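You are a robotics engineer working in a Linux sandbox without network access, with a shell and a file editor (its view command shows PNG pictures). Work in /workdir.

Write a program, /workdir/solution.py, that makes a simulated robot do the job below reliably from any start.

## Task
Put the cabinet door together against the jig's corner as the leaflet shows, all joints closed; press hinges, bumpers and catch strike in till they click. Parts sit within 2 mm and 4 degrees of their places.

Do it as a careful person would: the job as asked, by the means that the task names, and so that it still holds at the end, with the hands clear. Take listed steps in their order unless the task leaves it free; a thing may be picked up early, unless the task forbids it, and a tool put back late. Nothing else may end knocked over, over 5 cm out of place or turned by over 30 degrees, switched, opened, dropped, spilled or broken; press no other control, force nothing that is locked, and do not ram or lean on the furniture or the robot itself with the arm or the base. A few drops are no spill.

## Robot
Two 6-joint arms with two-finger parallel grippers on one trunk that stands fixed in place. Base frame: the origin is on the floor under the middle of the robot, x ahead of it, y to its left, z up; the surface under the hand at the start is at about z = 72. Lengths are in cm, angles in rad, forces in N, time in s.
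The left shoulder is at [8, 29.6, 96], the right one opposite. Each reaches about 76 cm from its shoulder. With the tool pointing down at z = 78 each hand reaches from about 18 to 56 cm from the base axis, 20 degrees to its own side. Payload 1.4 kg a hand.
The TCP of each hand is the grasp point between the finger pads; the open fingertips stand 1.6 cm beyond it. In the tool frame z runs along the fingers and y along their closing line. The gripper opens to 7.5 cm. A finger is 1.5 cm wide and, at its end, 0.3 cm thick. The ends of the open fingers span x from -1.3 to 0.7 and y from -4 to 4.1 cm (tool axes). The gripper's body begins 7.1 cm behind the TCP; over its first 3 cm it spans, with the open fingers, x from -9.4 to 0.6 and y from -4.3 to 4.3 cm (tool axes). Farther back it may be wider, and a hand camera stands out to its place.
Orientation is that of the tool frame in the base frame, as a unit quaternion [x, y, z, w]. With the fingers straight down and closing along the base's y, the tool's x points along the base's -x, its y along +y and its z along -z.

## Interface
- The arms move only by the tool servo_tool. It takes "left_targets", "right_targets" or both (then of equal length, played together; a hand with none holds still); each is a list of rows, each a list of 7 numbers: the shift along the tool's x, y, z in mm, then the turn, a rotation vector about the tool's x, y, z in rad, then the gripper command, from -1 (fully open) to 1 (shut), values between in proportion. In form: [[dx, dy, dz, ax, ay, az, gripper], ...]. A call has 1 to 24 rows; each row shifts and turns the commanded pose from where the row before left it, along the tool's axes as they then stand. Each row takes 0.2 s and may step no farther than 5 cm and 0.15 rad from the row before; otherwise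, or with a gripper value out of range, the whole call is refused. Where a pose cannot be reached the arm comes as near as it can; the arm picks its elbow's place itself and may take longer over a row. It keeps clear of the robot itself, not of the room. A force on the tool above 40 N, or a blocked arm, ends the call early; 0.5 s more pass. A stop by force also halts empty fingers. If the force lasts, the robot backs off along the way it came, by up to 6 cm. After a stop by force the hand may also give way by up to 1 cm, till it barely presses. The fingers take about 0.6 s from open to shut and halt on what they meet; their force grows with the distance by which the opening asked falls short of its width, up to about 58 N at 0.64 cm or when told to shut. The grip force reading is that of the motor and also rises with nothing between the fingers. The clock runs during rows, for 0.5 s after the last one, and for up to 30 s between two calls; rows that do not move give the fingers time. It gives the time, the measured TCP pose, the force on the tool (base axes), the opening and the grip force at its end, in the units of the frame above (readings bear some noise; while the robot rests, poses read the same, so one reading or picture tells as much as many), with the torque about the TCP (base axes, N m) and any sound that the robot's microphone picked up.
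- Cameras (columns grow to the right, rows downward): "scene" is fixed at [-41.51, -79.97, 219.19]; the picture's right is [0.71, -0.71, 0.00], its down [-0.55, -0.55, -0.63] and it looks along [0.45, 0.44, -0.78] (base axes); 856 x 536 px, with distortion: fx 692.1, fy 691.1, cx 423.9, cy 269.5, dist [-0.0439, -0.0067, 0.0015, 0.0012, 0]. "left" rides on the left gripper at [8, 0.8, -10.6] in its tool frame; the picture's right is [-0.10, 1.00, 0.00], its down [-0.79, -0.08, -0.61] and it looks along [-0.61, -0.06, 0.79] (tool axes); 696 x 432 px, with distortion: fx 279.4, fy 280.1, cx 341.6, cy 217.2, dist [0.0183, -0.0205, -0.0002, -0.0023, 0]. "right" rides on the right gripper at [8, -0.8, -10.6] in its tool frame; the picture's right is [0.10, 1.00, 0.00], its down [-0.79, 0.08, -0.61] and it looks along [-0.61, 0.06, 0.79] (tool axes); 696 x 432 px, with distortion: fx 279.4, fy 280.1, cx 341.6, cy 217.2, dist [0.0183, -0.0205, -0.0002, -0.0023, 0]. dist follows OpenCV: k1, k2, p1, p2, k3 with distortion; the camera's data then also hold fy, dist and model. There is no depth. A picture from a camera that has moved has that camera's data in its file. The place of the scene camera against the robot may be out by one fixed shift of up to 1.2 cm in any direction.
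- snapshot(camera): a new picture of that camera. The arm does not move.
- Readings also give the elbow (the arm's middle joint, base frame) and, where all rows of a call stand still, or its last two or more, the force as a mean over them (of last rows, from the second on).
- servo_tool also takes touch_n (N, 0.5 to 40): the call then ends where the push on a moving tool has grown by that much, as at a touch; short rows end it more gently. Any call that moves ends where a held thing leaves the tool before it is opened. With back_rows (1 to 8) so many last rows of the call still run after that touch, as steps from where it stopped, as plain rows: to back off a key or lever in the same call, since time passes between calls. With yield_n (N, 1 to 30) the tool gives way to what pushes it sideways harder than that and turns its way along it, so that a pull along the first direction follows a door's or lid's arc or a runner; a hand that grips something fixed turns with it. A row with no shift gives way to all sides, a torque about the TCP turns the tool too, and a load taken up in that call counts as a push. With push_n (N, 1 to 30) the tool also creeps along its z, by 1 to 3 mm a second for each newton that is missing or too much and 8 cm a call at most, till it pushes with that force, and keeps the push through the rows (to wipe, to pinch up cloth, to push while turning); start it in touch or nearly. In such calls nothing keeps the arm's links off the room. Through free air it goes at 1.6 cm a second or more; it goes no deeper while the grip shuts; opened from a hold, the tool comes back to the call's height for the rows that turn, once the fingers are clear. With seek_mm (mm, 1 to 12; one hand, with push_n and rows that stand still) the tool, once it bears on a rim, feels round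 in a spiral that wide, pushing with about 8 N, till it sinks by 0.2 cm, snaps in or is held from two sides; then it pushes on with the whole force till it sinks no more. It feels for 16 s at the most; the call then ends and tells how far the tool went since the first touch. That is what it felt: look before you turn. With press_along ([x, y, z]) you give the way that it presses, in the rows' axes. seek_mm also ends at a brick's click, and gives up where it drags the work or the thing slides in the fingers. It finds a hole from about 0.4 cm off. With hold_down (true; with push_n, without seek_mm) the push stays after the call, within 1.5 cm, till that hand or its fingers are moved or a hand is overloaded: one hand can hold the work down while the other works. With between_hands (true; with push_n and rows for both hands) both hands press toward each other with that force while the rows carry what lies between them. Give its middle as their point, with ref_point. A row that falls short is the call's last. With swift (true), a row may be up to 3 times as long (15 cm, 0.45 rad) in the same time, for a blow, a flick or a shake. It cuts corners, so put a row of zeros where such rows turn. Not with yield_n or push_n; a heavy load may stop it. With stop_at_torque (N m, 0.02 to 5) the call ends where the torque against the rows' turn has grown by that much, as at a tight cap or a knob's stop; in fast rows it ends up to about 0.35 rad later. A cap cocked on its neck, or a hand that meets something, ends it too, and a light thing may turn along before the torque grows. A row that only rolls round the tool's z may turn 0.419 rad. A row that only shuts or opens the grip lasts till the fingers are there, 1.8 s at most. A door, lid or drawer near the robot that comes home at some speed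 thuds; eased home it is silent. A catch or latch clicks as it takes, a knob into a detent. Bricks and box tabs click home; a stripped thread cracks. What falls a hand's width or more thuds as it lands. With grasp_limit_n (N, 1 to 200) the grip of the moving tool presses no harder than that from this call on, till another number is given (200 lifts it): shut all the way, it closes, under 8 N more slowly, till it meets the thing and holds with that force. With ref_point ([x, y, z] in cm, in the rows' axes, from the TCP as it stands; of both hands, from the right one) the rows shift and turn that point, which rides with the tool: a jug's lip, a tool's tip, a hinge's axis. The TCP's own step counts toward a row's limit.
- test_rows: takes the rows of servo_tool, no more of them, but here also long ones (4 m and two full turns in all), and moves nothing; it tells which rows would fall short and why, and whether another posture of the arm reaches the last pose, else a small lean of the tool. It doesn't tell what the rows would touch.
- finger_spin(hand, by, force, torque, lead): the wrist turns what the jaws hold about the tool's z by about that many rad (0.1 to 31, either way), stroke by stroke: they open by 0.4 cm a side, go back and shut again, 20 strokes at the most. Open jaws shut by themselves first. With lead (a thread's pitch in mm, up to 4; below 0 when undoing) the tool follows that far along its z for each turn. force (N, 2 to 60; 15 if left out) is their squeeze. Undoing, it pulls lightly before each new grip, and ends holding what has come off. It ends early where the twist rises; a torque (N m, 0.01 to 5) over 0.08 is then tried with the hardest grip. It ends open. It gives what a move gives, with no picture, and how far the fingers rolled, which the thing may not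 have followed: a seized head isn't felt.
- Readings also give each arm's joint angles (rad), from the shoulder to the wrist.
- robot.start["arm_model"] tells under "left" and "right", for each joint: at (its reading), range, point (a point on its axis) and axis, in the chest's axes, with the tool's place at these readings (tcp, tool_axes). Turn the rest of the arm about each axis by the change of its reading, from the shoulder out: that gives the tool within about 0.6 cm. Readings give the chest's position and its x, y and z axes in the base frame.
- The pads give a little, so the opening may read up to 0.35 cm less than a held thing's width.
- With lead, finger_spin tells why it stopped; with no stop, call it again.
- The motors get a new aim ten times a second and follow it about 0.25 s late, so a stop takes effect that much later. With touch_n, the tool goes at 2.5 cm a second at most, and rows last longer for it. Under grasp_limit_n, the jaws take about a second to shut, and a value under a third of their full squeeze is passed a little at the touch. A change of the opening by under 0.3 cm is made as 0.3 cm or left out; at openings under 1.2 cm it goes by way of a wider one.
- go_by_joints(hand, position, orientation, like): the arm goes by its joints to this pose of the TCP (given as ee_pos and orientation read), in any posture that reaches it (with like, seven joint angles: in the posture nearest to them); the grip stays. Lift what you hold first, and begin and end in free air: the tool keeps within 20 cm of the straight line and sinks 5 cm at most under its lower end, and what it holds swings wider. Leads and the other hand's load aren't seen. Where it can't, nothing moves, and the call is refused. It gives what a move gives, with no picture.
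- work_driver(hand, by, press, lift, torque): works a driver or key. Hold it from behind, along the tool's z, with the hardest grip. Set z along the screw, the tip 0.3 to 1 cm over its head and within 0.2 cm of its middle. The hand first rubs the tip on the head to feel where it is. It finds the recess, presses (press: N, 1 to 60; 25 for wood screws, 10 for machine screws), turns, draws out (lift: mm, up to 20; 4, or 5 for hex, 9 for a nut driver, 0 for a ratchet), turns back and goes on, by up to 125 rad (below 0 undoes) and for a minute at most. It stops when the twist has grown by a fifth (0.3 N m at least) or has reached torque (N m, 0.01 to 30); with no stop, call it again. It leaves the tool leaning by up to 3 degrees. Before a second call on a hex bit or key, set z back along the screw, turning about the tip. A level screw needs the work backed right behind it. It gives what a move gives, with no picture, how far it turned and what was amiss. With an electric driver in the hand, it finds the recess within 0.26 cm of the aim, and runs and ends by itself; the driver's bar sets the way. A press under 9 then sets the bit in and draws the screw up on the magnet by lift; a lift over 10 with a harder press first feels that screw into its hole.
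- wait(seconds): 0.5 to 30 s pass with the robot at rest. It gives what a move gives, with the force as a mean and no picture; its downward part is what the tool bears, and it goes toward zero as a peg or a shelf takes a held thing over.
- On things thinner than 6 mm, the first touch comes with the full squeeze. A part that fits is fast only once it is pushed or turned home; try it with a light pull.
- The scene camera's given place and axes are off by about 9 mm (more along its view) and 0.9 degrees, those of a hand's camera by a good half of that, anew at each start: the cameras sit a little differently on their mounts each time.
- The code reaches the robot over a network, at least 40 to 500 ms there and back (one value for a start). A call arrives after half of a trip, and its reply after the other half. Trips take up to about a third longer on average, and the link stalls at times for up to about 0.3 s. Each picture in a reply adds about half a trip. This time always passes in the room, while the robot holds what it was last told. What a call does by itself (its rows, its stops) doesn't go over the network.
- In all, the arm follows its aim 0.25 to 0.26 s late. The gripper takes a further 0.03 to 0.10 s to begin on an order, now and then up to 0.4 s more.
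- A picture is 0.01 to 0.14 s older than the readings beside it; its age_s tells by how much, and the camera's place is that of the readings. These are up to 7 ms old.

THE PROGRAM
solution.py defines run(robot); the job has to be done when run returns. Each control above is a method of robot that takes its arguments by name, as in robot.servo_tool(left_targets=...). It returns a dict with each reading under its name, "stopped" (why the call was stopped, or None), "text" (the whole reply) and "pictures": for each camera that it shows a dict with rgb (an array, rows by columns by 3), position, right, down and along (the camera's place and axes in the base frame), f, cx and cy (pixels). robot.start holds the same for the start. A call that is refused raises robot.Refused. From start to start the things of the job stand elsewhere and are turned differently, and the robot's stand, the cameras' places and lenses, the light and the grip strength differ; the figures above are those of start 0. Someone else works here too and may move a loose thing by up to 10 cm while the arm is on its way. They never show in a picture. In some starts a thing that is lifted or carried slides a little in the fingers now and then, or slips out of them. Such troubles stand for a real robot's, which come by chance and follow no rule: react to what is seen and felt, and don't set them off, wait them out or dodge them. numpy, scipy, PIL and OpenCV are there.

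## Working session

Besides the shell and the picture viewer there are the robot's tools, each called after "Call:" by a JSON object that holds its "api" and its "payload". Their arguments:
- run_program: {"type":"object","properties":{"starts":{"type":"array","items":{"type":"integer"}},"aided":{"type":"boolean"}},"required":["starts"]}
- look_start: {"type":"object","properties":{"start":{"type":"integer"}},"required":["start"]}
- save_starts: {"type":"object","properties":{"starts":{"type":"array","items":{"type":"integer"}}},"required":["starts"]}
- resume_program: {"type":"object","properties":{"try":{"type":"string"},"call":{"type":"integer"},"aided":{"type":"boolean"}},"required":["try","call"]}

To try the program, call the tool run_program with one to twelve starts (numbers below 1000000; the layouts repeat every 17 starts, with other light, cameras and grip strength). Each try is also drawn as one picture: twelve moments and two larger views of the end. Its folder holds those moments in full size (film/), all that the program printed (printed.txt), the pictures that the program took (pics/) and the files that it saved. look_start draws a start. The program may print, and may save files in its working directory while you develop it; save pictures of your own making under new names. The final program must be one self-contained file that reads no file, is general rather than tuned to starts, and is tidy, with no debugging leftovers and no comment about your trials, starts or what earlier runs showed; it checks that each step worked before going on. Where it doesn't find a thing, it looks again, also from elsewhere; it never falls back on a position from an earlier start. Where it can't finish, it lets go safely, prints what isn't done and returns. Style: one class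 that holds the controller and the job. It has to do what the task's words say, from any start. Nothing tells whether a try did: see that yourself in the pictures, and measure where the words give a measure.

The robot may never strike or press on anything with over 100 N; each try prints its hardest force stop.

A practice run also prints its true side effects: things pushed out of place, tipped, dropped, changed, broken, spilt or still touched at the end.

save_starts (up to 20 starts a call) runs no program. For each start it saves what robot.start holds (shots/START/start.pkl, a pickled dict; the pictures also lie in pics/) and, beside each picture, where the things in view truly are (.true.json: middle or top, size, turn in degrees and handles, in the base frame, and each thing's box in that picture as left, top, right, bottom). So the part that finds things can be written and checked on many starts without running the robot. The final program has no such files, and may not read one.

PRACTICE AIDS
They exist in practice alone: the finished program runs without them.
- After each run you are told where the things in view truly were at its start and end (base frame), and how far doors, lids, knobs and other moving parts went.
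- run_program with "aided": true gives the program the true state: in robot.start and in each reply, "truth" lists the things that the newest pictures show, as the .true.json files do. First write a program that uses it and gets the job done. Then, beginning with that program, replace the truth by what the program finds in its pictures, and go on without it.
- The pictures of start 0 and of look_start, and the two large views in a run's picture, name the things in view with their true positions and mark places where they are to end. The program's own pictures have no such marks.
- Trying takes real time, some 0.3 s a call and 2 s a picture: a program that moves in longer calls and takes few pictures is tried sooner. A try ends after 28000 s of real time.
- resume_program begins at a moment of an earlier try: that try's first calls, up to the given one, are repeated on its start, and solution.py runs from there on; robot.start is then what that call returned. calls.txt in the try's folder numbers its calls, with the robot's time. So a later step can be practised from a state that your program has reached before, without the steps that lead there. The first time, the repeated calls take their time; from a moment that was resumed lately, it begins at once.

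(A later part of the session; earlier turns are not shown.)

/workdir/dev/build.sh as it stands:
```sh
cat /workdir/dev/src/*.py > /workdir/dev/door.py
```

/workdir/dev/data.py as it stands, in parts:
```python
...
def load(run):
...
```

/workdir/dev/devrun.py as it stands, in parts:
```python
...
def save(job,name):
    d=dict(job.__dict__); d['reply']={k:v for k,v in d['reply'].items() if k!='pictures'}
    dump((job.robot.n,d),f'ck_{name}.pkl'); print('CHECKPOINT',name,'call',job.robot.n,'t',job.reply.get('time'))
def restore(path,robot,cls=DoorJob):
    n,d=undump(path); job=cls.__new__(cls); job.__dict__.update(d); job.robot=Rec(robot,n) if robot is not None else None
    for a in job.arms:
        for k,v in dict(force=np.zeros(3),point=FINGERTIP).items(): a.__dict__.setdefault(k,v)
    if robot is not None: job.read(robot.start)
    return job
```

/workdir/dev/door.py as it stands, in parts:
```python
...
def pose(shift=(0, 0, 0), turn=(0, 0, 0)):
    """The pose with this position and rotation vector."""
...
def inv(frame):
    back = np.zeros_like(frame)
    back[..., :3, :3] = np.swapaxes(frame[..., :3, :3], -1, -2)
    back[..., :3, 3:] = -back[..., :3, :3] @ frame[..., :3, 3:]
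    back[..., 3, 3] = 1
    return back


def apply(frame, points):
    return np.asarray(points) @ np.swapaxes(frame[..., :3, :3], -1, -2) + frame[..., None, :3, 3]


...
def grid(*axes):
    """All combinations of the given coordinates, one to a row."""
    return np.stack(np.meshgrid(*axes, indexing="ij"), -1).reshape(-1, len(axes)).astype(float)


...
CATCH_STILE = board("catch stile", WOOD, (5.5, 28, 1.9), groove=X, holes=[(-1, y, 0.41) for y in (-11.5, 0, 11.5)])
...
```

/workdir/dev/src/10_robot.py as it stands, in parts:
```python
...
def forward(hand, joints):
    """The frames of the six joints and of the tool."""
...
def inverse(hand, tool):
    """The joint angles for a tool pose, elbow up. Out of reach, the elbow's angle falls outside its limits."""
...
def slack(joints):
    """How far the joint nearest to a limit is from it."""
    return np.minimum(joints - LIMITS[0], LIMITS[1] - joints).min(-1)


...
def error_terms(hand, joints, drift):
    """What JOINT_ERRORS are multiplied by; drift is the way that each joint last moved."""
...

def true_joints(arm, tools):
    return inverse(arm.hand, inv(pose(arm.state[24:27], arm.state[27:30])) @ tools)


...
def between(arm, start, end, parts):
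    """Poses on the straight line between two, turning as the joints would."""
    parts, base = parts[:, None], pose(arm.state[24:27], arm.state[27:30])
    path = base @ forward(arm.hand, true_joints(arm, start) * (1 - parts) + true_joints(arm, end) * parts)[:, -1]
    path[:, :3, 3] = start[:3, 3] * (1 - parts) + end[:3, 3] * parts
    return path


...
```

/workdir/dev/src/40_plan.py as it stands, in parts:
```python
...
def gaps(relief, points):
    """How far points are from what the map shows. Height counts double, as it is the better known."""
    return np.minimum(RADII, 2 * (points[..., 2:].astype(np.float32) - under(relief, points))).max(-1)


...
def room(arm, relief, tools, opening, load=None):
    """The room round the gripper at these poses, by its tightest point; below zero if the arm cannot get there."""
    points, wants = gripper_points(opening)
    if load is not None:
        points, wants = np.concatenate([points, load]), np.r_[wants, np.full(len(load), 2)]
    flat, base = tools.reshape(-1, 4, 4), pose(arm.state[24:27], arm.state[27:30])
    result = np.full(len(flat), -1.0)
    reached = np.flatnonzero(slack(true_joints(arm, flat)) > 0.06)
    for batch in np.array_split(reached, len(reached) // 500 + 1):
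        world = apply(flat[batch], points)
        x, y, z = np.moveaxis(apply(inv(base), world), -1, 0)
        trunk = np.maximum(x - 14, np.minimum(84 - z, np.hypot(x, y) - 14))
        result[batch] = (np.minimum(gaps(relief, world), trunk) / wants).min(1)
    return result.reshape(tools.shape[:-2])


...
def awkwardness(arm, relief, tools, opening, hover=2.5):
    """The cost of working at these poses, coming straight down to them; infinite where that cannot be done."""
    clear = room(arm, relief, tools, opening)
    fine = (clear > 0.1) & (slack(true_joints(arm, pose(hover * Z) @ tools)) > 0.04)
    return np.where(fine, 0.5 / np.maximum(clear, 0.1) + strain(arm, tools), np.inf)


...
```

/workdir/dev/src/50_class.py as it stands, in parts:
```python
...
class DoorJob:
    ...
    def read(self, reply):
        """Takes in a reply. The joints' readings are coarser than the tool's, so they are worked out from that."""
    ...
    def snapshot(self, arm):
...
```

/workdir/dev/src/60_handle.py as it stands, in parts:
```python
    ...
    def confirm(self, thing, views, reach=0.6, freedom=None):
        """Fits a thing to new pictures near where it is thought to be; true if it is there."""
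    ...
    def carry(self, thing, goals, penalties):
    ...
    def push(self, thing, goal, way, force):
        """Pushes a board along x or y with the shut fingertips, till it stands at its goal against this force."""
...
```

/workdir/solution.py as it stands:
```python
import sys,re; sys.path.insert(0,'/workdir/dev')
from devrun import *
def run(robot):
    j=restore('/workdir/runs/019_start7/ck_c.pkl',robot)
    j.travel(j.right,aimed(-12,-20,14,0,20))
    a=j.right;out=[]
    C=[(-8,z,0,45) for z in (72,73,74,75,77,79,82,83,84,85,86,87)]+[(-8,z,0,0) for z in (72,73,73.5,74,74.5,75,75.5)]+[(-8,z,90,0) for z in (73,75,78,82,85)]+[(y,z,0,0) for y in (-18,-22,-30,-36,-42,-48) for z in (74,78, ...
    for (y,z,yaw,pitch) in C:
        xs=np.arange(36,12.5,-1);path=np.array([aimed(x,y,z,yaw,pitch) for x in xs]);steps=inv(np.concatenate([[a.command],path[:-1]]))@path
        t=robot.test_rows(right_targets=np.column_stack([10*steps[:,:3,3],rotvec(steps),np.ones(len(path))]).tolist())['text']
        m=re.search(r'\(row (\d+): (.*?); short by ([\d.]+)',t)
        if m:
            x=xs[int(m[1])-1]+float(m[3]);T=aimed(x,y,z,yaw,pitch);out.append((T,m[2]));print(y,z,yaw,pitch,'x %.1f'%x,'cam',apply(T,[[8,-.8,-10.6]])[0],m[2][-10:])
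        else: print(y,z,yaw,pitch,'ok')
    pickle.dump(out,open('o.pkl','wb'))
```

```bash
cd /workdir/dev/src; cat 50_class.py 60_handle.py 99_run.py
```

```text
# ---------------------------------------------------------------- the job

# Where the left hand looks from at first (x, y, z, yaw, pitch, lean); the right one does the same 50 cm to the right.
SURVEY = np.array([[30, 50, 86, 15, -8, 0], [45, 50, 87, 0, 25, 0], [40, 44, 86, -50, 10, 0], [30, 36, 92, -10, -20, 25],
                   [45, 28, 90, 0, 15, 0], [42, 20, 86, 40, 35, 0], [46, 12, 88, -15, 20, -20], [32, 12, 87, -65, -10, 0],
                   [28, 22, 88, 0, -22, 0], [36, 30, 88, 65, -5, 0], [40, 38, 86, -15, 42, -15]])
BENCH_LOW, BENCH_HIGH = np.array([-28, -67]), np.array([20, 31])


class DoorJob:
    def __init__(self, robot):
        self.robot = robot
        self.arms = self.left, self.right = [SimpleNamespace(
            hand=hand, state=np.r_[JOINT_ERRORS.ravel(), np.zeros(12)], mount=drawn_mount(hand), bench=None, joints=None,
            drift=np.zeros(6), lead=np.zeros(6), trim=np.zeros(6), force=np.zeros(3), point=FINGERTIP, asked=FULL_OPENING,
            held=None, grasp=None, parked=False)
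            for hand in HANDS]
        self.read(robot.start)
        for arm in self.arms:
            arm.command = arm.reading
        self.things, self.clutter = [], None

    # ------------------------------------------------------------ controller

    def read(self, reply):
        """Takes in a reply. The joints' readings are coarser than the tool's, so they are worked out from that."""
        for arm in self.arms:
            hand = arm.hand
            reading = pose(reply[f"{hand}_ee_pos"], Rotation.from_quat(reply[f"{hand}_orientation"]).as_rotvec())
            by_joints = forward(hand, np.delete(reply[f"{hand}_joint angles"], 2))[-1]
            arm.reading = nudged(reading, twist_between(reading, by_joints) * np.repeat([0, 0.5], 3))
            joints = inverse(hand, arm.reading)
            if arm.joints is not None:
                arm.drift = np.clip(arm.drift + (joints - arm.joints) / 0.004, -1, 1)
            arm.joints, arm.terms = joints, error_terms(hand, joints, arm.drift)
            arm.tool = true_frames(hand, arm.state, joints, arm.terms)[-1]
            arm.opening = reply[f"{hand}_opening"]
            if arm.held:
                arm.held.pose = arm.tool @ inv(arm.grasp)
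        self.reply = reply

    def play(self, *moves, **options):
        """Plays paths of commanded poses, given as (arm, path); true if nothing stopped them."""
        rows = {}
        for arm, path in moves:
            steps = inv(np.concatenate([[arm.command], path[:-1]])) @ path
            grip = np.full(len(path), 1 - 2 * arm.asked / FULL_OPENING)
            rows[f"{arm.hand}_targets"] = np.column_stack([10 * steps[:, :3, 3], rotvec(steps), grip]).tolist()
        for first in range(0, len(path), 24):
            self.read(self.robot.servo_tool(**{key: part[first:first + 24] for key, part in rows.items()}, **options))
            stopped = self.reply["stopped"] or "out of reach" in self.reply["text"]
            if stopped:
                self.note("STOPPED", self.reply["stopped"], [l for l in self.reply["text"].split("\n") if "reach" in l])
                break
        for arm, path in moves:
            arm.command = path[-1]
            if stopped:
                self.anchor(arm)
        return not stopped

    def anchor(self, arm):
        """Makes the commanded pose known again after a call that was cut short, by setting it to where the tool is."""
        arm.command, arm.lead, arm.force = arm.reading, np.zeros(6), np.zeros(3)
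        try:
            self.read(self.robot.go_by_joints(
                hand=arm.hand, position=arm.reading[:3, 3].tolist(), like=list(self.reply[f"{arm.hand}_joint angles"]),
                orientation=Rotation.from_matrix(arm.reading[:3, :3]).as_quat().tolist()))
        except self.robot.Refused:
            arm.trim = np.zeros(6)

    def commands(self, arm, path, force):
        """What to command so that the tool truly follows a path and comes to exert a force: the joints are soft."""
        joints = true_joints(arm, path)
        joints -= (error_terms(arm.hand, joints, arm.drift) * arm.state[:18].reshape(3, 6)).sum(1)
        frames = forward(arm.hand, joints)
        levers = jacobian(arm.hand, frames, apply(frames[:, -1], [arm.point])[:, 0])[..., :3]
        give = np.einsum("nij,nj->ni", levers, np.linspace(arm.force, force, len(path))) / STIFFNESS
        for step, target in zip(np.diff(joints, axis=0), joints[1:]):
            arm.lead = np.clip(arm.lead + 3 * step, -FRICTION, FRICTION)
            target += arm.lead + arm.trim
        arm.force = np.array(force, float)
        return forward(arm.hand, np.clip(joints + give, *LIMITS + [[0.01], [-0.01]])[1:])[:, -1]

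    def move(self, *ways, pace=4.0, force=(0, 0, 0), **options):
        """Moves each arm through its true poses, given as (arm, pose, ...), at so many cm a row; true unless stopped."""
        paths = [[arm.tool] for arm, *_ in ways]
        for leg in range(1, len(ways[0])):
            for count in itertools.count(1 + int(length((force - ways[0][0].force) * [1, 1, 0.25]))):
                parts = [between(way[0], path[-1], way[leg], eased(count)) for way, path in zip(ways, paths)]
                steps = np.concatenate([inv(part[:-1]) @ part[1:] for part in parts])
                if length(steps[:, :3, 3]).max() <= pace and length(rotvec(steps)).max() <= min(0.12, pace / 15):
                    break
            for path, part in zip(paths, parts):
                path.extend(part[1:])
        moves = [(way[0], self.commands(way[0], np.array(path), force)) for way, path in zip(ways, paths)]
        for arm, _ in moves:
            arm.parked = False
        return self.play(*((arm, reachable_steps(arm.command, path)) for arm, path in moves), **options)

    def settle(self, arm, goal, tolerance=0.12):
        """Corrects a free arm till its tool is at the goal; returns how far off it stays."""
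        for _ in range(6):
            error = twist_between(arm.tool, goal)
            if length(error * np.repeat([1, 4], 3)) < tolerance or length(error[:3]) > 1.5:
                break
            arm.trim = np.clip(arm.trim + 0.55 * (true_joints(arm, goal) - true_joints(arm, arm.tool)), -0.04, 0.04)
            self.move((arm, goal))
        return length(arm.tool[:3, 3] - goal[:3, 3])

    def set_fingers(self, opening, *arms, **options):
        for arm in arms:
            arm.asked = float(np.clip(opening, 0, FULL_OPENING))
        self.play(*((arm, np.array([arm.command] * 3)) for arm in arms), **options)

    def snapshot(self, arm):
        picture = self.robot.snapshot(camera=arm.hand)["pictures"][arm.hand]
        lens = np.array([[picture["f"], 0, picture["cx"] - 0.5], [0, picture["fy"], picture["cy"] - 0.5], [0, 0, 1]])
        view = SimpleNamespace(hand=arm.hand, rgb=picture["rgb"], lens=lens, distortion=np.array(picture["dist"], float),
                               joints=arm.joints, terms=arm.terms, opening=arm.opening, pose=arm.tool @ arm.mount)
        view.clear = clear_of_gripper(view, arm.mount)
        if arm.bench is not None:
            view.tones = toned(view.rgb, arm.bench)
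        return view

    # ------------------------------------------------------------ calibration and survey

    def calibrate(self):
        """Finds each camera's mount, each arm's errors, and the jig, whose frame is the world from here on."""
        self.move((self.left, aimed(40, 40, 104, 0, 68)), (self.right, aimed(40, -25, 104, 0, 68)))
        fingers, views = ({hand: [] for hand in HANDS} for _ in range(2))
        for next_opening in (4, 0):
            for arm in self.arms:
                fingers[arm.hand].append(self.snapshot(arm))
            self.set_fingers(next_opening, *self.arms)
        for arm in self.arms:
            arm.state[18:24] = mount_from_fingers(arm.hand, fingers[arm.hand])[0]
            arm.mount = nudged(drawn_mount(arm.hand), arm.state[18:24])
        for stand in SURVEY:
            self.move((self.left, aimed(*stand)), (self.right, aimed(*stand - [0, 50, 0, 0, 0, 0])))
            for arm in self.arms:
                views[arm.hand].append(self.snapshot(arm))
        for arm in self.arms:
            own = arm.views = views[arm.hand]
            arm.prior, arm.information = calibration(own, arm.state[18:24], 73)
            for view, camera in zip(own, modelled_cameras(own, arm.prior)[0]):
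                view.pose = camera
            side = 25 * HANDS[arm.hand]
            arm.bench = bench_tone(own, plane([25, side - 30], [62, side + 30], 0.7, 72))
            for view in own:
                view.tones = toned(view.rgb, arm.bench)
            jig, share = find_jig(own)
            if share < 0.5:
                raise RuntimeError("the jig isn't seen")
            arm.prior[24:30] = np.r_[inv(jig)[:3, 3], rotvec(inv(jig))]
            arm.information[24:30, 24:30] = np.diag(np.repeat([1, 0.015], 3) ** -2)
            self.register(arm, [(JIG, np.eye(4), np.zeros((0, 6)))])

    def register(self, arm, things):
        state = registration(arm.views, arm.prior, arm.information, things)
        arm.state, arm.mount = state[:30], nudged(drawn_mount(arm.hand), state[18:24])
        self.read(self.reply)

    def survey(self):
        """Finds the boards and whatever is in the way, and lets the boards improve the calibration."""
        views = self.left.views + self.right.views
        leaflet = best_fit(LEAFLET, pose(grid([2], [-13, -11.5, -10], [BENCH])), views, loose(0.3, 0, 0, 1), 1)[0]
        self.things = [SimpleNamespace(kind=kind, pose=frame, fixed=True) for kind, frame in ((JIG, np.eye(4)), (LEAFLET, leaflet))]
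        for kind in (HINGE_STILE, CATCH_STILE, RAIL, RAIL, PLANK, PLANK, PLANK, BLOCK):
            frame, score = self.spot(kind, views, BENCH_LOW, BENCH_HIGH)
            if score > 0.4:
                self.things.append(SimpleNamespace(kind=kind, pose=frame, fixed=kind is BLOCK))
        for arm in self.arms:
            near = [thing for thing in self.things[2:] if (thing.pose[1, 3] > 0) == (arm is self.left)]
            self.register(arm, [(JIG, np.eye(4), np.zeros((0, 6)))] + [
                (thing.kind, thing.pose, self.freedom(thing.kind)) for thing in near])
        wall = find_wall(views)
        self.clutter = clutter(views, self.things, wall)
        self.clutter[round((wall - MAP_LOW[0]) / CELL):] = 60

    @staticmethod
    def freedom(kind):
        return loose(0.6, 0.4, 8, 3) if kind is PLANK else loose(0.6, 0, 0, 4)

    def spot(self, kind, views, low, high):
        guesses = proposals(kind, views, low, high, 0.2 if kind is PLANK else BENCH, self.things, 3)
        guesses = [guess @ flip for guess in guesses for flip in turned(Z, [0, 180][:2 // len(kind.turns)])]
        return judged(kind, guesses, views, self.freedom(kind), 0.8)

    # ------------------------------------------------------------ moving about and looking

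    def relief(self, *without):
        """The height map of the bench, as grown() gives it, without these things and those in the hands."""
        heights = self.clutter.copy()
        for thing in self.things:
            if not any(thing is other for other in (*without, self.left.held, self.right.held)):
                raise_map(heights, thing)
        return grown(heights)

    def travel(self, arm, goal):
        """Takes a hand through free air to a pose, with the other one out of its way."""
        other = self.right if arm is self.left else self.left
        if not other.parked:
            side = HANDS[other.hand]
            self.go(other, pose(other.state[24:27], other.state[27:30]) @ aimed(26, 50 * side, 92, 35 * side))
            other.parked = True
        self.go(arm, goal)

    def go(self, arm, goal):
        load = apply(inv(arm.grasp), outline(arm.held.kind)) if arm.held else None
        arm.trim = arm.trim / 2
        if not self.move((arm, *route(arm, self.relief(), goal, load)[1:]), pace=2.5 if arm.held else 4):
            raise RuntimeError(f"the {arm.hand} hand was {self.reply['stopped']}")

    def look(self, point, distance, count=1):
        """Pictures of a point from about this distance, from as steeply above as can be, each from another side."""
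        relief, views = self.relief(), []
        stands = pose(point) @ ATTITUDES @ pose(-np.array([8, 0, -10.6]) - distance * np.array([-0.33, 0, 0.944]))
        sights = apply(ATTITUDES, [[-0.33, 0, 0.944]])[:, 0]
        rays_back = point + 0.5 * Z - sights[:, None] * np.arange(1, 12)[:, None]
        costs = 8 * (1 + sights[:, 2]) + 3 * (under(relief, rays_back)[..., 0] > rays_back[..., 2]).any(1)
        costs = costs + [np.where(room(arm, relief, stands, arm.opening) > 0.4, strain(arm, stands), np.inf) for arm in self.arms]
        for _ in range(count):
            effort = [np.abs(true_joints(arm, stands) - arm.joints).max(1) / 2 + arm.parked for arm in self.arms]
            side, best = np.unravel_index((costs + effort).argmin(), costs.shape)
            if np.isinf(costs[side, best]):
                break
            self.travel(self.arms[side], stands[best])
            views.append(self.snapshot(self.arms[side]))
            costs += 6 * np.exp(-(length(sights - sights[best]) / 0.5) ** 2)
        return views

    def confirm(self, thing, views, reach=0.6, freedom=None):
        """Fits a thing to new pictures near where it is thought to be; true if it is there."""
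        kind = exposed(thing, self.relief(thing))
        frame, share = fit_edges(kind, thing.pose, views, loose(0.6, 0, 0, 4) if freedom is None else freedom, reach)
        self.note("confirm", thing.kind.name, round(share, 2), twist_between(thing.pose, frame), frame[:3, 3])
        if share > 0.55:
            thing.pose = frame
        return share > 0.55

    def note(self, *words):
        print(f"[{self.reply['time']:.0f}]", *words)

    # ------------------------------------------------------------ carrying

    def stages(self, thing, relief):
        """Poses at which the thing could be put down for a new grip: on flat, free places that both hands reach."""
        radius = length(thing.kind.points[:, :2]).max()
        frames = turned(Z, np.arange(0, 360, 30))[:, None] @ thing.kind.rests
        places = grid(np.arange(-24, 0, 2.5), np.arange(-55, 26, 2.5), [0])
        places[:, 2] = under(relief, places)[:, 0]
        places = places[(places[:, 2] <= 0.01) & (under(relief, places)[:, 5] < places[:, 2] + 0.7)]
        poses = (pose(places)[:, None, None] @ frames).reshape(len(places), -1, 4, 4)
        ground = under(relief, apply(poses, outline(thing.kind))) - places[:, 2, None, None, None]
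        fits = (ground[..., 3].max(-1) < 0.05) & (ground[..., 0].min(-1) > -0.05) & (apply(poses, thing.kind.points)[..., 0].min(-1) > -29)
        chosen, worth = [], fits.mean(1) - 0.01 * length(places - [-16, -18, 0])
        for _ in range(6):
            best = worth.argmax()
            chosen.append(poses[best][fits[best]])
            worth[length(places - places[best]) < max(9, radius)] = -9
        return np.concatenate(chosen)

    def plan(self, thing, goals, penalties):
        """The first step of the cheapest way to one of the goals: the hand, its grasp and opening, and where to let go."""
        grasps, costs, width = board_grasps(thing.kind)
        relief, around = self.relief(thing), self.relief()
        goals, penalties = (goals[:, None] @ thing.kind.turns).reshape(-1, 4, 4), np.repeat(penalties, len(thing.kind.turns))
        openings = np.minimum(width + np.array([0.6, 1.1, 1.9]), FULL_OPENING)
        takes = np.array([[awkwardness(arm, around, thing.pose @ grasps, opening) for opening in openings] for arm in self.arms])
        first = np.where([room(arm, relief, thing.pose @ grasps, width) > 0 for arm in self.arms], takes.min(1) + costs, np.inf)
        stops, remaining = goals, penalties
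        holds = np.array([awkwardness(arm, relief, goals[:, None] @ grasps, width + 0.35) for arm in self.arms])
        if (first[:, None] + holds + remaining[:, None]).min() > 12:
            stages = self.stages(thing, relief)
            between_holds = np.array([awkwardness(arm, relief, stages[:, None] @ grasps, width + 1.1) for arm in self.arms])
            stops, holds = np.concatenate([goals, stages]), np.concatenate([holds, between_holds], 1)
            remaining = np.r_[penalties, np.full(len(stages), np.inf)]
            for _ in range(3):
                onward = (holds + remaining[:, None]).min(1) + costs
                remaining[len(goals):] = (between_holds + onward[:, None]).min((0, 2)) + 6
        total = first[:, None] + holds + remaining[:, None]
        side, stop, grasp = np.unravel_index(total.argmin(), total.shape)
        self.note("plan", thing.kind.name, self.arms[side].hand, "cost", total.min().round(1), first[side, grasp].round(1), "stop", stop, "of", len(goals), stops[stop][:3, 3],
                  "tool z", (thing.pose @ grasps[grasp])[:3, 2], "at", grasps[grasp][:3, 3])
        if np.isinf(total.min()):
            return None
        return SimpleNamespace(arm=self.arms[side], grasp=grasps[grasp], width=width, release=stops[stop],
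                               opening=openings[takes[side, :, grasp].argmin()], last=stop < len(goals))

    def descend(self, arm, goal, height):
        """Brings the tool straight down to the goal, correcting it at this height; returns how far off it stays."""
        self.move((arm, pose(height * Z) @ goal), pace=1)
        self.settle(arm, pose(height * Z) @ goal)
        self.move((arm, goal), pace=0.4)
        return length(arm.tool[:3, 3] - goal[:3, 3])

    def hover(self, arm, tool, height):
        """The pose this high over another, or as high as the arm gets."""
        poses = pose(np.linspace(height, 2, 8)[:, None] * Z) @ tool
        return poses[np.argmax(slack(true_joints(arm, poses)) > 0.04)]

    def pick(self, thing, step):
        """Takes a thing as planned; false if it had moved or isn't in the fingers."""
        arm, before = step.arm, thing.pose
        self.set_fingers(step.opening, arm)
        self.travel(arm, self.hover(arm, thing.pose @ step.grasp, 5))
        if not self.confirm(thing, [self.snapshot(arm)]) or length(thing.pose[:3, 3] - before[:3, 3]) > 0.5:
            return False
        tool = thing.pose @ step.grasp
        depth = apply(thing.pose, thing.kind.points)[:, 2].max() - tool[2, 3] - lowest(tool)
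        off = self.descend(arm, tool, min(depth, 1.5) + 0.4)
        self.note(" down", twist_between(tool, arm.tool))
        off = self.settle(arm, tool, 0.15)
        self.note(" settled", twist_between(tool, arm.tool))
        self.set_fingers(0, arm)
        self.note(" closed", arm.opening, self.reply[f"{arm.hand}_finger_force"], twist_between(tool, arm.tool))
        arm.held, arm.grasp = thing, inv(thing.pose) @ arm.tool
        self.move((arm, self.hover(arm, arm.tool, 4)), pace=1)
        self.check_grasp(arm)
        return abs(arm.opening - step.width) < 0.4

    def check_grasp(self, arm):
        """Measures how the thing lies in the fingers; false if it isn't there."""
        thing, axes = arm.held, np.kron(np.eye(2), arm.tool[:3, :3].T)
        found = self.confirm(thing, [self.snapshot(arm)], 0.6, np.diag([0.4, 0.1, 0.4, 0.01, 0.1, 0.01]) @ axes)
        arm.grasp = inv(thing.pose) @ arm.tool
        self.note(" in hand", found, arm.opening, arm.grasp[:3, 3])
        return found

    def put(self, step):
        arm = step.arm
        self.travel(arm, self.hover(arm, step.release @ arm.grasp, 3))
        self.check_grasp(arm)
        tool = step.release @ arm.grasp
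        self.descend(arm, pose(-0.15 * Z) @ tool, 1.5)
        self.note(" put", twist_between(tool, arm.tool))
        thing, arm.held = arm.held, None
        self.set_fingers(step.width + 0.45, arm)
        self.move((arm, self.hover(arm, arm.tool, 5)), pace=1)
        thing.pose = step.release
        return self.confirm(thing, [self.snapshot(arm)])

    def carry(self, thing, goals, penalties):
        for _ in range(6):
            step = self.plan(thing, goals, penalties)
            if self.pick(thing, step):
                self.put(step)
                if step.last:
                    return
        raise RuntimeError("carry")

    # ------------------------------------------------------------ pushing

    def push(self, thing, goal, way, force):
        """Pushes a board along x or y with the shut fingertips, till it stands at its goal against this force."""
        kind, relief, around = thing.kind, self.relief(thing), self.relief()
        along = way @ goal[:3, :3]
        piece = min(kind.pieces, key=lambda piece: (piece @ along).min())
        face = along * (piece @ along).min() - 0.6 * (X + Y - way) @ goal[:3, :3]
        start, end = (apply(frame, [face])[0] for frame in (thing.pose, goal))
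        tips = apply(ATTITUDES, gripper_points(0)[0][:176])
        tips[..., 2] += 0.3 - tips[..., 2].min(1, keepdims=True)
        ahead = np.where(tips[..., 2] < apply(thing.pose, piece)[:, 2].max() + 0.1, tips @ way, -9)
        lead, touching = ahead.max(1), ahead > ahead.max(1, keepdims=True) - 0.05
        side = np.cross(Z, way)
        aside = (tips @ side * touching).sum(1) / touching.sum(1)
        width = np.where(touching, tips @ side - aside[:, None], 0).max(1)
        tools = pose(start * [1, 1, 0] - np.outer(lead, way) - np.outer(aside, side) + np.outer(0.3 - lowest(ATTITUDES), Z)) @ ATTITUDES
        travel = (end - start) @ way
        starts, ends = pose(-0.7 * way) @ tools, pose(travel * way) @ tools
        costs = np.array([awkwardness(arm, around, starts, 0) + awkwardness(arm, relief, pose(-0.8 * way) @ ends, 0, 1) + 2 * arm.parked
                          + np.abs(true_joints(arm, starts) - arm.joints).max(1) / 2 for arm in self.arms])
        costs += 4 * (1 + ATTITUDES[:, 2, 2]) + 2 * (lead - ahead[:, :].max(1, where=tips[..., 2] < 0.7, initial=-9)) * 10 - width
        hand, best = np.unravel_index(costs.argmin(), costs.shape)
        if np.isinf(costs[hand, best]):
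            raise RuntimeError(f"no hand can push the {kind.name}")
        arm = self.arms[hand]
        self.set_fingers(0, arm)
        self.travel(arm, self.hover(arm, starts[best], 3))
        self.descend(arm, starts[best], 0.6)
        self.note(" push", kind.name, way, arm.hand, "cost", costs.min().round(1), "tool", ATTITUDES[best][:3, 2], ATTITUDES[best][:3, 0], "travel %.2f" % travel, twist_between(starts[best], arm.tool)[:3])
        self.move((arm, ends[best]), pace=0.5, force=way)
        self.note(" slid", twist_between(ends[best], arm.tool), self.reply[f"{arm.hand}_ft_force"], self.reply["stopped"])
        self.move((arm, ends[best]), force=force * way)
        self.note(" pushed", twist_between(ends[best], arm.tool), self.reply[f"{arm.hand}_ft_force"], self.reply["stopped"])
        reached = min((arm.tool - tools[best])[:3, 3] @ way, travel)
        thing.pose = pose(reached * way) @ thing.pose
        back = pose(-0.5 * way) @ arm.tool
        self.move((arm, back), pace=1)
        self.move((arm, self.hover(arm, back, 4)), pace=1.5)
        return arm


def run(robot):
    DoorJob(robot).run()
```

View /workdir/start0/pics/000_scene.png

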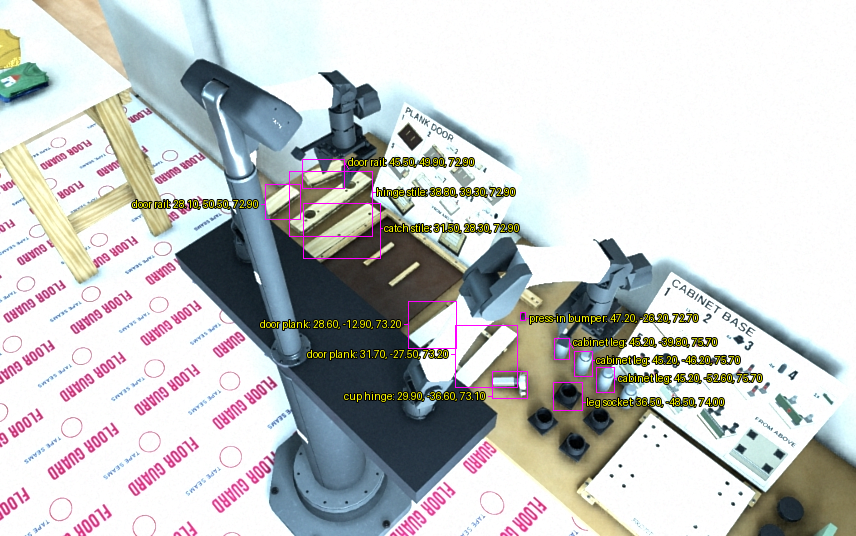

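```bash
cd /workdir; ls runs/019_start7 runs/019_start7/film runs/019_start7/pics | head -80; cat dev/d2.py dev/g3.py dev/view.py; python -c "
import json
d=json.load(open('shots/7/pics/000_scene.true.json'))
for t in (d if isinstance(d,list) else d['things']): print(t)
"
```

```text
runs/019_start7:
calls.txt
ck_c.pkl
film
film.png
pics
printed.txt
solution.py

runs/019_start7/film:
00_278s.png
01_293s.png
02_326s.png
03_343s.png
04_363s.png
05_404s.png
06_427s.png
07_474s.png
08_500s.png
09_527s.png
10_588s.png
11_616s.png

runs/019_start7/pics:
367_left.json
367_left.png
369_left.json
369_left.png
372_left.json
372_left.png
390_left.json
390_left.png
392_left.json
392_left.png
399_left.json
399_left.png
403_left.json
403_left.png
408_left.json
408_left.png
410_left.json
410_left.png
419_left.json
419_left.png
430_right.json
430_right.png
440_right.json
440_right.png
444_right.json
444_right.png
451_right.json
451_right.png
from data import *
CORN={0:(45,23.5),1:(55,18.5),2:(55,18.5),3:(60,18.5),4:(50,13.5),7:(50,13.5),5:(45,28.5),6:(45,13.5),8:(50,28.5),9:(50,28.5),10:(55,33.5),11:(45,33.5),12:(50,23.5),13:(50,23.5),14:(50,23.5),15:(50,33.5),16:(50,23.5)}
def jv(i):
    E=pickle.load(open('/workdir/dev/eq.pkl','rb'));A=calibrated(f'007_start{i}');out=[]
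    for h in HANDS:
        V=[v for v in A if v.hand==h and v.tag=='survey'];b=bench_tone(V,plane([25,25*HANDS[h]-30],[62,25*HANDS[h]+30],.7,72))
        for v,P in zip(V,E[i,h]['eq'][2]): v.pose=pose([-CORN[i][0],-CORN[i][1],-72.6])@P;v.tones=toned(v.rgb,b);v.b=b
        out+=V
    return out
KN={'hinge stile':HINGE_STILE,'catch stile':CATCH_STILE,'door rail':RAIL,'door plank':PLANK,'cup hinge':HINGE,'press-in bumper':BUMPER,'catch strike':STRIKE}
def jt(i): return [(KN[t['name']],np.array(t['centre'])-[CORN[i][0]+1.35,CORN[i][1]+.35,72.6],t) for t in truth(i) if t['name'] in KN]
from d2 import *
def lv(i):
    A={}
    for h in HANDS:
        S,x,inf=pickle.load(open(f'/workdir/dev/cache/s{i}{h}.pkl','rb'));x,P=pickle.load(open(f'/workdir/dev/cache/j{i}{h}.pkl','rb'))
        for v,p in zip(S,P): v.pose=p
        A[h]=S,x,inf
    return A
low,high=np.array([-28,-67.]),np.array([20,31.])
if __name__=='__main__':
  for i in map(int,sys.argv[1:]):
    A=lv(i);V=A['left'][0]+A['right'][0];T=jt(i);print('== layout',i)
    for kind,n,lev,fr in((HINGE_STILE,3,BENCH,loose(.6,0,0,3)),(CATCH_STILE,3,BENCH,loose(.6,0,0,3)),(RAIL,5,BENCH,loose(.6,0,0,5)),(PLANK,5,.2,loose(.6,.4,8,3)),(BLOCK,4,BENCH,loose(.6,0,0,3))):
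        t0=time.time();P=proposals(kind,V,low,high,lev,n);t1=time.time();out=[]
        for g in P:
            S=best_views(V,kind,g,5);R=[]
            for flip in (0,180):
                f,sh=fit_edges(kind,g@turned(Z,flip),S,fr,.8);R.append((marks_seen(kind,f,best_views(V,kind,g,8)) if len(kind.marks) else 0,sh,f))
            R.sort(key=lambda r:-r[0]);m,sh,f=R[0];o=overlap(kind,f,S);c=f[:3,3]
            d=min([(length((c-cc)[:2]),k.name,tuple(c-cc),t['yaw'],t['tilt']) for k,cc,t in T])
            out.append((o*sh,'%s %.2f %.2f m%.2f/%.2f'%(d[1][:7]+'(%.2f,%.2f,%.2f y%.1f t%d/%d)'%(*d[2],(np.degrees(np.arctan2(f[1,0],f[0,0]))-d[3])%360,np.degrees(np.arccos(f[2,2].clip(0,1))),d[4]) if d[0]<2.5 else '(%.1f,%.1f)'%tuple(c[:2]),sh,o,m,R[1][0])))
        print(kind.name,'%.1f'%(time.time()-t0),' | '.join(s for _,s in sorted(out,reverse=True)[:4 if kind is PLANK else 3 if kind is RAIL else 2]))
import cv2,numpy as np,pickle
def grid(ims,nc,s=1,out='/workdir/v/a.png',flip=False,labels=None):
    ims=[np.ascontiguousarray((im[::-1,::-1] if flip else im)[:,:,::-1] if im.ndim==3 else np.dstack([im[::-1,::-1] if flip else im]*3)) for im in ims]
    if s!=1: ims=[cv2.resize(im,None,fx=s,fy=s,interpolation=cv2.INTER_AREA if s<1 else cv2.INTER_CUBIC) for im in ims]
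    H=max(im.shape[0] for im in ims);W=max(im.shape[1] for im in ims)
    ims=[cv2.copyMakeBorder(im,0,H-im.shape[0],0,W-im.shape[1],0) for im in ims]
    if labels is not None:
        for im,l in zip(ims,labels): cv2.putText(im,str(l),(4,16),0,.5,(0,255,255),1)
    while len(ims)%nc: ims.append(np.zeros_like(ims[0]))
    cv2.imwrite(out,np.vstack([np.hstack(ims[j:j+nc]) for j in range(0,len(ims),nc)]))
def lg(r): return pickle.load(open(f'/workdir/runs/{r}/log.pkl','rb'))
{'name': 'hinge stile', 'centre': [40.6, 30.8, 72.9], 'size': [28.0, 5.5, 1.9], 'yaw': -1.0, 'tilt': 0, 'foot_top_z': [72.0, 73.9], 'box': [336, 307, 409, 362]}
{'name': 'catch stile', 'centre': [37.5, 21.2, 72.9], 'size': [28.0, 5.5, 1.9], 'yaw': -179.0, 'tilt': 0, 'foot_top_z': [72.0, 73.9], 'box': [364, 299, 432, 344]}
{'name': 'door rail', 'centre': [30.2, 39.6, 72.9], 'size': [5.0, 13.4, 1.9], 'yaw': -101.0, 'tilt': 0, 'foot_top_z': [72.0, 73.9], 'box': [354, 347, 390, 380]}
{'name': 'door rail', 'centre': [54.0, 41.6, 72.9], 'size': [5.0, 13.4, 1.9], 'yaw': -90.0, 'tilt': 0, 'foot_top_z': [72.0, 73.9], 'box': [298, 314, 336, 343]}
{'name': 'door plank', 'centre': [34.0, -21.6, 73.2], 'size': [19.4, 4.4, 0.6], 'yaw': 4.0, 'tilt': 0, 'foot_top_z': [72.9, 73.5], 'box': [471, 261, 518, 285]}
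{'name': 'door plank', 'centre': [35.8, -28.9, 73.2], 'size': [19.4, 4.4, 0.6], 'yaw': 4.0, 'tilt': 0, 'foot_top_z': [72.9, 73.5], 'box': [481, 251, 531, 277]}
{'name': 'door plank', 'centre': [33.3, -36.6, 73.2], 'size': [19.4, 4.4, 0.6], 'yaw': -4.0, 'tilt': 0, 'foot_top_z': [72.9, 73.5], 'box': [501, 245, 543, 270]}
{'name': 'cup hinge', 'centre': [52.1, -35.3, 73.1], 'size': [6.2, 3.8, 7.8], 'yaw': 18.0, 'tilt': 105, 'foot_top_z': [70.3, 76.0], 'box': [472, 235, 490, 249]}
{'name': 'cup hinge', 'centre': [59.2, -45.1, 73.1], 'size': [6.2, 3.8, 7.8], 'yaw': 178.0, 'tilt': 105, 'foot_top_z': [70.3, 76.0], 'box': [478, 215, 498, 230]}
{'name': 'press-in bumper', 'centre': [38.7, -44.2, 72.7], 'size': [1.4, 1.4, 2.0], 'yaw': -24.0, 'tilt': 90, 'foot_top_z': [72.0, 73.4]}
{'name': 'catch strike', 'centre': [51.4, -28.1, 72.9], 'size': [1.8, 1.8, 1.8], 'yaw': -115.0, 'tilt': 0, 'foot_top_z': [72.0, 73.8], 'box': [470, 245, 475, 251]}
{'name': 'press-in bumper', 'centre': [65.3, -31.5, 72.7], 'size': [1.4, 1.4, 2.0], 'yaw': -179.0, 'tilt': 90, 'foot_top_z': [72.0, 73.4]}
{'name': 'leg socket', 'centre': [32.5, -58.5, 74.0], 'size': [5.2, 5.2, 4.0], 'yaw': -97.0, 'tilt': 0, 'foot_top_z': [72.0, 76.0]}
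{'name': 'leg socket', 'centre': [41.5, -58.5, 74.0], 'size': [5.2, 5.2, 4.0], 'yaw': -82.0, 'tilt': 0, 'foot_top_z': [72.0, 76.0], 'box': [534, 220, 553, 235]}
{'name': 'leg socket', 'centre': [32.5, -67.5, 74.0], 'size': [5.2, 5.2, 4.0], 'yaw': -85.0, 'tilt': 0, 'foot_top_z': [72.0, 76.0]}
{'name': 'leg socket', 'centre': [41.5, -67.5, 74.0], 'size': [5.2, 5.2, 4.0], 'yaw': -93.0, 'tilt': 0, 'foot_top_z': [72.0, 76.0], 'box': [549, 211, 560, 226]}
```

```bash
cd /workdir; cat runs/021_start7/printed.txt | head -80; cat runs/019_start7/solution.py; tail -30 runs/019_start7/printed.txt
```

```text
-8 72 0 45 x 27.9 cam [14.75 -8.8  73.84] bot's body
-8 73 0 45 x 28.1 cam [14.95 -8.8  74.84] bot's body
-8 74 0 45 x 29.2 cam [16.05 -8.8  75.84] bot's body
-8 75 0 45 x 30.1 cam [16.95 -8.8  76.84] bot's body
-8 77 0 45 x 32.2 cam [19.05 -8.8  78.84] bot's body
-8 79 0 45 x 32.3 cam [19.15 -8.8  80.84] bot's body
-8 82 0 45 x 32.3 cam [19.15 -8.8  83.84] bot's body
-8 83 0 45 x 32.3 cam [19.15 -8.8  84.84] bot's body
-8 84 0 45 x 32.3 cam [19.15 -8.8  85.84] bot's body
-8 85 0 45 x 18.1 cam [ 4.95 -8.8  86.84] bot's body
-8 86 0 45 x 16.9 cam [ 3.75 -8.8  87.84] bot's body
-8 87 0 45 x 16.1 cam [ 2.95 -8.8  88.84] bot's body
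-8 72 0 0 x 26.6 cam [18.6 -8.8 82.6] bot's body
-8 73 0 0 x 26.6 cam [18.6 -8.8 83.6] bot's body
-8 73.5 0 0 x 26.5 cam [18.5 -8.8 84.1] bot's body
-8 74 0 0 x 26.2 cam [18.2 -8.8 84.6] bot's body
-8 74.5 0 0 x 25.8 cam [17.8 -8.8 85.1] bot's body
-8 75 0 0 x 25.4 cam [17.4 -8.8 85.6] bot's body
-8 75.5 0 0 x 17.1 cam [ 9.1 -8.8 86.1] bot's body
-8 73 90 0 x 20.6 cam [ 21.4 -16.   83.6] bot's body
-8 75 90 0 x 20.6 cam [ 21.4 -16.   85.6] bot's body
-8 78 90 0 x 20.6 cam [ 21.4 -16.   88.6] bot's body
-8 82 90 0 x 18.1 cam [ 18.9 -16.   92.6] bot's body
-8 85 90 0 x 16.9 cam [ 17.7 -16.   95.6] bot's body
-18 74 0 0 x 26.0 cam [ 18.  -18.8  84.6] bot's body
-18 78 0 0 x 17.1 cam [  9.1 -18.8  88.6] bot's body
-18 86 0 0 x 17.1 cam [  9.1 -18.8  96.6] bot's body
-22 74 0 0 x 26.1 cam [ 18.1 -22.8  84.6] bot's body
-22 78 0 0 x 18.1 cam [ 10.1 -22.8  88.6] bot's body
-22 86 0 0 x 17.0 cam [  9.  -22.8  96.6] bot's body
-30 74 0 0 x 26.0 cam [ 18.  -30.8  84.6] bot's body
-30 78 0 0 x 20.1 cam [ 12.1 -30.8  88.6] bot's body
-30 86 0 0 x 22.5 cam [ 14.5 -30.8  96.6] bot's body
-36 74 0 0 x 25.9 cam [ 17.9 -36.8  84.6] bot's body
-36 78 0 0 x 18.1 cam [ 10.1 -36.8  88.6] bot's body
-36 86 0 0 x 17.0 cam [  9.  -36.8  96.6] bot's body
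-42 74 0 0 x 25.9 cam [ 17.9 -42.8  84.6] bot's body
-42 78 0 0 x 17.0 cam [  9.  -42.8  88.6] bot's body
-42 86 0 0 x 17.0 cam [  9.  -42.8  96.6] bot's body
-48 74 0 0 ok
-48 78 0 0 ok
-48 86 0 0 ok
-40 76 0 45 x 32.0 cam [ 18.85 -40.8   77.84] bot's body
-45 76 0 45 x 22.7 cam [  9.55 -45.8   77.84] bot's body
-50 76 0 45 ok
-55 76 0 45 ok
-8 74 0 -10 x 16.1 cam [10.06 -8.8  85.83] bot's body
-8 74 0 -20 x 15.1 cam [11.21 -8.8  86.7 ] bot's body
-8 74 0 -30 x 14.1 cam [12.47 -8.8  87.18] bot's body
-8 74 30 0 x 24.9 cam [ 18.37 -12.69  84.6 ] bot's body
-8 74 60 0 x 21.2 cam [ 17.89 -15.33  84.6 ] bot's body
-8 74 -30 0 x 25.5 cam [18.17 -4.69 84.6 ] bot's body
-8 74 -60 0 x 22.7 cam [18.01 -1.47 84.6 ] bot's body
import sys; sys.path.insert(0,'/workdir/dev')
from devrun import *
def run(robot):
    j=restore('/workdir/runs/018_start7/ck_b.pkl',robot)
    def seat(t,goal,ways):
        for way in ways:
            a=j.push(t,goal,way,5); j.confirm(t,[j.snapshot(a)])
    R=max([t for t in j.things if t.kind is RAIL],key=lambda t:t.pose[1,3])
    V=j.look(R.pose[:3,3],22,2)
    print([(marks_seen(RAIL,R.pose@turned(Z,a),V)) for a in (0,180)])
    R.pose=R.pose@turned(Z,180)
    j.carry(R,pose(grid([-12.7],[-27.2],[.95]))@turned(Z,180),np.array([0]))
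    seat(R,pose([-11.5,-25.4,.95])@turned(Z,180),(Y,X))
    j.read(j.robot.wait(seconds=.5));save(j,'c')
    t=[t for t in j.things if t.kind is CATCH_STILE][0]
    j.carry(t,pose(grid([-21.8],[-14.5],[.95])),np.array([0]))
    seat(t,pose([-20.25,-14,.95]),(Y,X))
    j.read(j.robot.wait(seconds=.5));save(j,'d')
[597] confirm rail 0.53 [ 0.08 -0.1   0.    0.    0.    0.04] [-11.42 -25.5    0.95]
CHECKPOINT c call 388 t 598.3
[598] plan catch stile right cost 9.5 5.3 stop 0 of 1 [-21.8  -14.5    0.95] tool z [ 0.71  0.01 -0.71] at [-0.   -3.13  1.08]
[605] confirm catch stile 0.86 [0.18 0.13 0.   0.   0.   0.  ] [-14.04   7.34   0.35]
[609]  down [ 0.05  0.   -0.33 -0.    0.    0.  ]
[610]  settled [ 0.04 -0.01  0.12  0.    0.   -0.  ]
[612]  closed 5.44 51.5 [ 0.03  0.05  0.29  0.    0.   -0.  ]
[613] confirm catch stile 0.51 [-0.18 -0.01  0.1   0.    0.01  0.01] [-14.47   6.93   3.69]
[613]  in hand False 5.44 [-0.05 -3.1   1.37]
[616] STOPPED None ["right hand out of reach, approached as far as the arm can: row 3 (row 3: the arm would meet the robot's body; short by 0.9 cm and 0.0 rad)"]
Traceback (most recent call last):
  File "solution.py", line 16, in run
    j.carry(t,pose(grid([-21.8],[-14.5],[.95])),np.array([0]))
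    ~~~~~~~^^^^^^^^^^^^^^^^^^^^^^^^^^^^^^^^^^^^^^^^^^^^^^^^^^^
  File "/workdir/dev/door.py", line 1279, in carry
    self.put(step)
    ~~~~~~~~^^^^^^
  File "/workdir/dev/door.py", line 1264, in put
    self.travel(arm, self.hover(arm, step.release @ arm.grasp, 3))
    ~~~~~~~~~~~^^^^^^^^^^^^^^^^^^^^^^^^^^^^^^^^^^^^^^^^^^^^^^^^^^^
  File "/workdir/dev/door.py", line 1138, in travel
    self.go(arm, goal)
    ~~~~~~~^^^^^^^^^^^
  File "/workdir/dev/door.py", line 1144, in go
    raise RuntimeError(f"the {arm.hand} hand was {self.reply['stopped']}")
RuntimeError: the right hand was None
```

View /workdir/runs/019_start7/film.png

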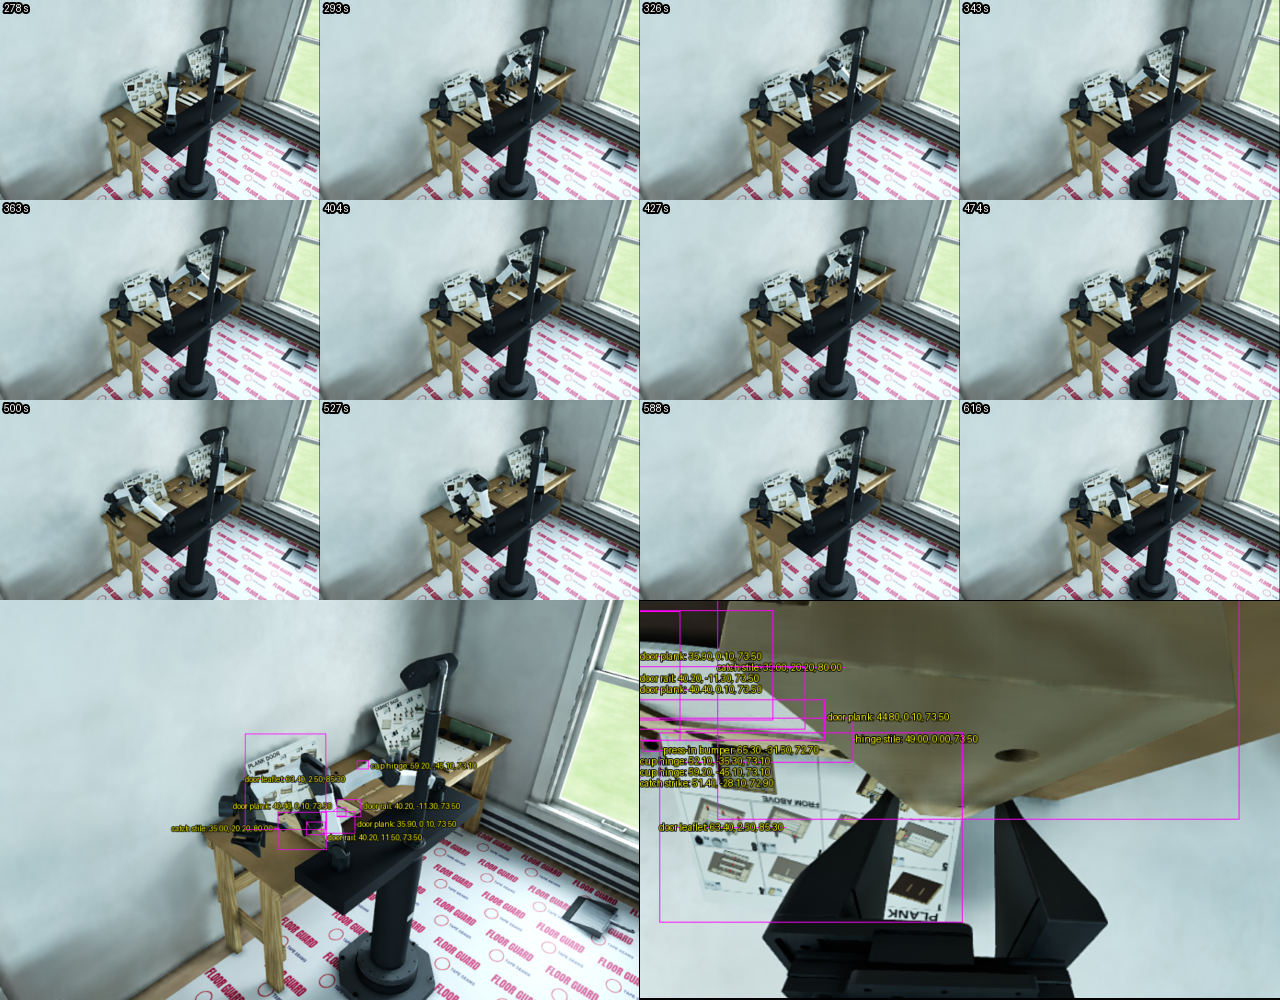

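```bash
cd /workdir/dev/src; python - <<'E'
import re
def sub(f,a,b,n=1):
    s=open(f).read(); assert a in s,(f,a); open(f,'w').write(s.replace(a,b) if n==0 else s.replace(a,b,n))
sub('10_robot.py','''def true_joints(arm, tools):
    return inverse(arm.hand, inv(pose(arm.state[24:27], arm.state[27:30])) @ tools)
''','''def base_of(arm):
    return pose(arm.state[24:27], arm.state[27:30])


def joints_for(arm, tools):
    """The joint angles that the arm reads with its tool truly at these poses, but for its give."""
    return inverse(arm.hand, inv(base_of(arm)) @ tools) - arm.state[:6]


def off_body(points):
    """How far points in the robot's frame are from its platform, the arms' feet and the mast."""
    x, y, z = np.moveaxis(points, -1, 0)
    above = np.minimum(z - 85, np.minimum(np.hypot(x - 6, np.abs(y) - 30) - 7, np.hypot(x, y) - 9))
    return np.maximum(np.maximum(x - 16.8, np.abs(y) - 44.5), above)
''')
sub('10_robot.py','''    parts, base = parts[:, None], pose(arm.state[24:27], arm.state[27:30])
    path = base @ forward(arm.hand, true_joints(arm, start) * (1 - parts) + true_joints(arm, end) * parts)[:, -1]
''','''    parts = parts[:, None]
    joints = joints_for(arm, start) * (1 - parts) + joints_for(arm, end) * parts
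    path = base_of(arm) @ forward(arm.hand, joints + arm.state[:6])[:, -1]
''')
sub('40_plan.py','''    flat, base = tools.reshape(-1, 4, 4), pose(arm.state[24:27], arm.state[27:30])
    result = np.full(len(flat), -1.0)
    reached = np.flatnonzero(slack(true_joints(arm, flat)) > 0.06)
    for batch in np.array_split(reached, len(reached) // 500 + 1):
        world = apply(flat[batch], points)
        x, y, z = np.moveaxis(apply(inv(base), world), -1, 0)
        trunk = np.maximum(x - 14, np.minimum(84 - z, np.hypot(x, y) - 14))
        result[batch] = (np.minimum(gaps(relief, world), trunk) / wants).min(1)
''','''    flat = tools.reshape(-1, 4, 4)
    joints, result = joints_for(arm, flat), np.full(len(flat), -1.0)
    reached = np.flatnonzero(slack(joints) > 0.04)
    for batch in np.array_split(reached, len(reached) // 500 + 1):
        if len(batch):
            body = off_body(apply(forward(arm.hand, joints[batch])[:, -1], points)).min(1)
            result[batch] = np.minimum((gaps(relief, apply(flat[batch], points)) / wants).min(1), body / 2)
''')
for f in ('40_plan.py','50_class.py','60_handle.py'): sub(f,'true_joints(','joints_for(',0)
sub('50_class.py','(error_terms(arm.hand, joints, arm.drift) * arm.state[:18].reshape(3, 6)).sum(1)','(error_terms(arm.hand, joints, arm.drift)[:, 1:] * arm.state[6:18].reshape(2, 6)).sum(1)')
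sub('60_handle.py','pose(other.state[24:27], other.state[27:30])','base_of(other)')
sub('40_plan.py','tools)) > 0.04)\n    return np.where','tools)) > 0.03)\n    return np.where')
E
cd /workdir; sh dev/build.sh; cat > solution.py <<'E'
import sys; sys.path.insert(0,'/workdir/dev')
from devrun import *
def run(robot):
    j=restore('/workdir/runs/019_start7/ck_c.pkl',robot)
    def seat(t,goal,ways):
        for way in ways:
            a=j.push(t,goal,way,5); j.confirm(t,[j.snapshot(a)])
    t=[t for t in j.things if t.kind is CATCH_STILE][0]
    j.carry(t,pose(grid([-21.8],[-14.5],[.95])),np.array([0]))
    seat(t,pose([-20.25,-14,.95]),(Y,X))
    j.read(j.robot.wait(seconds=.5));save(j,'d')
E
```

```text
(no output)
```

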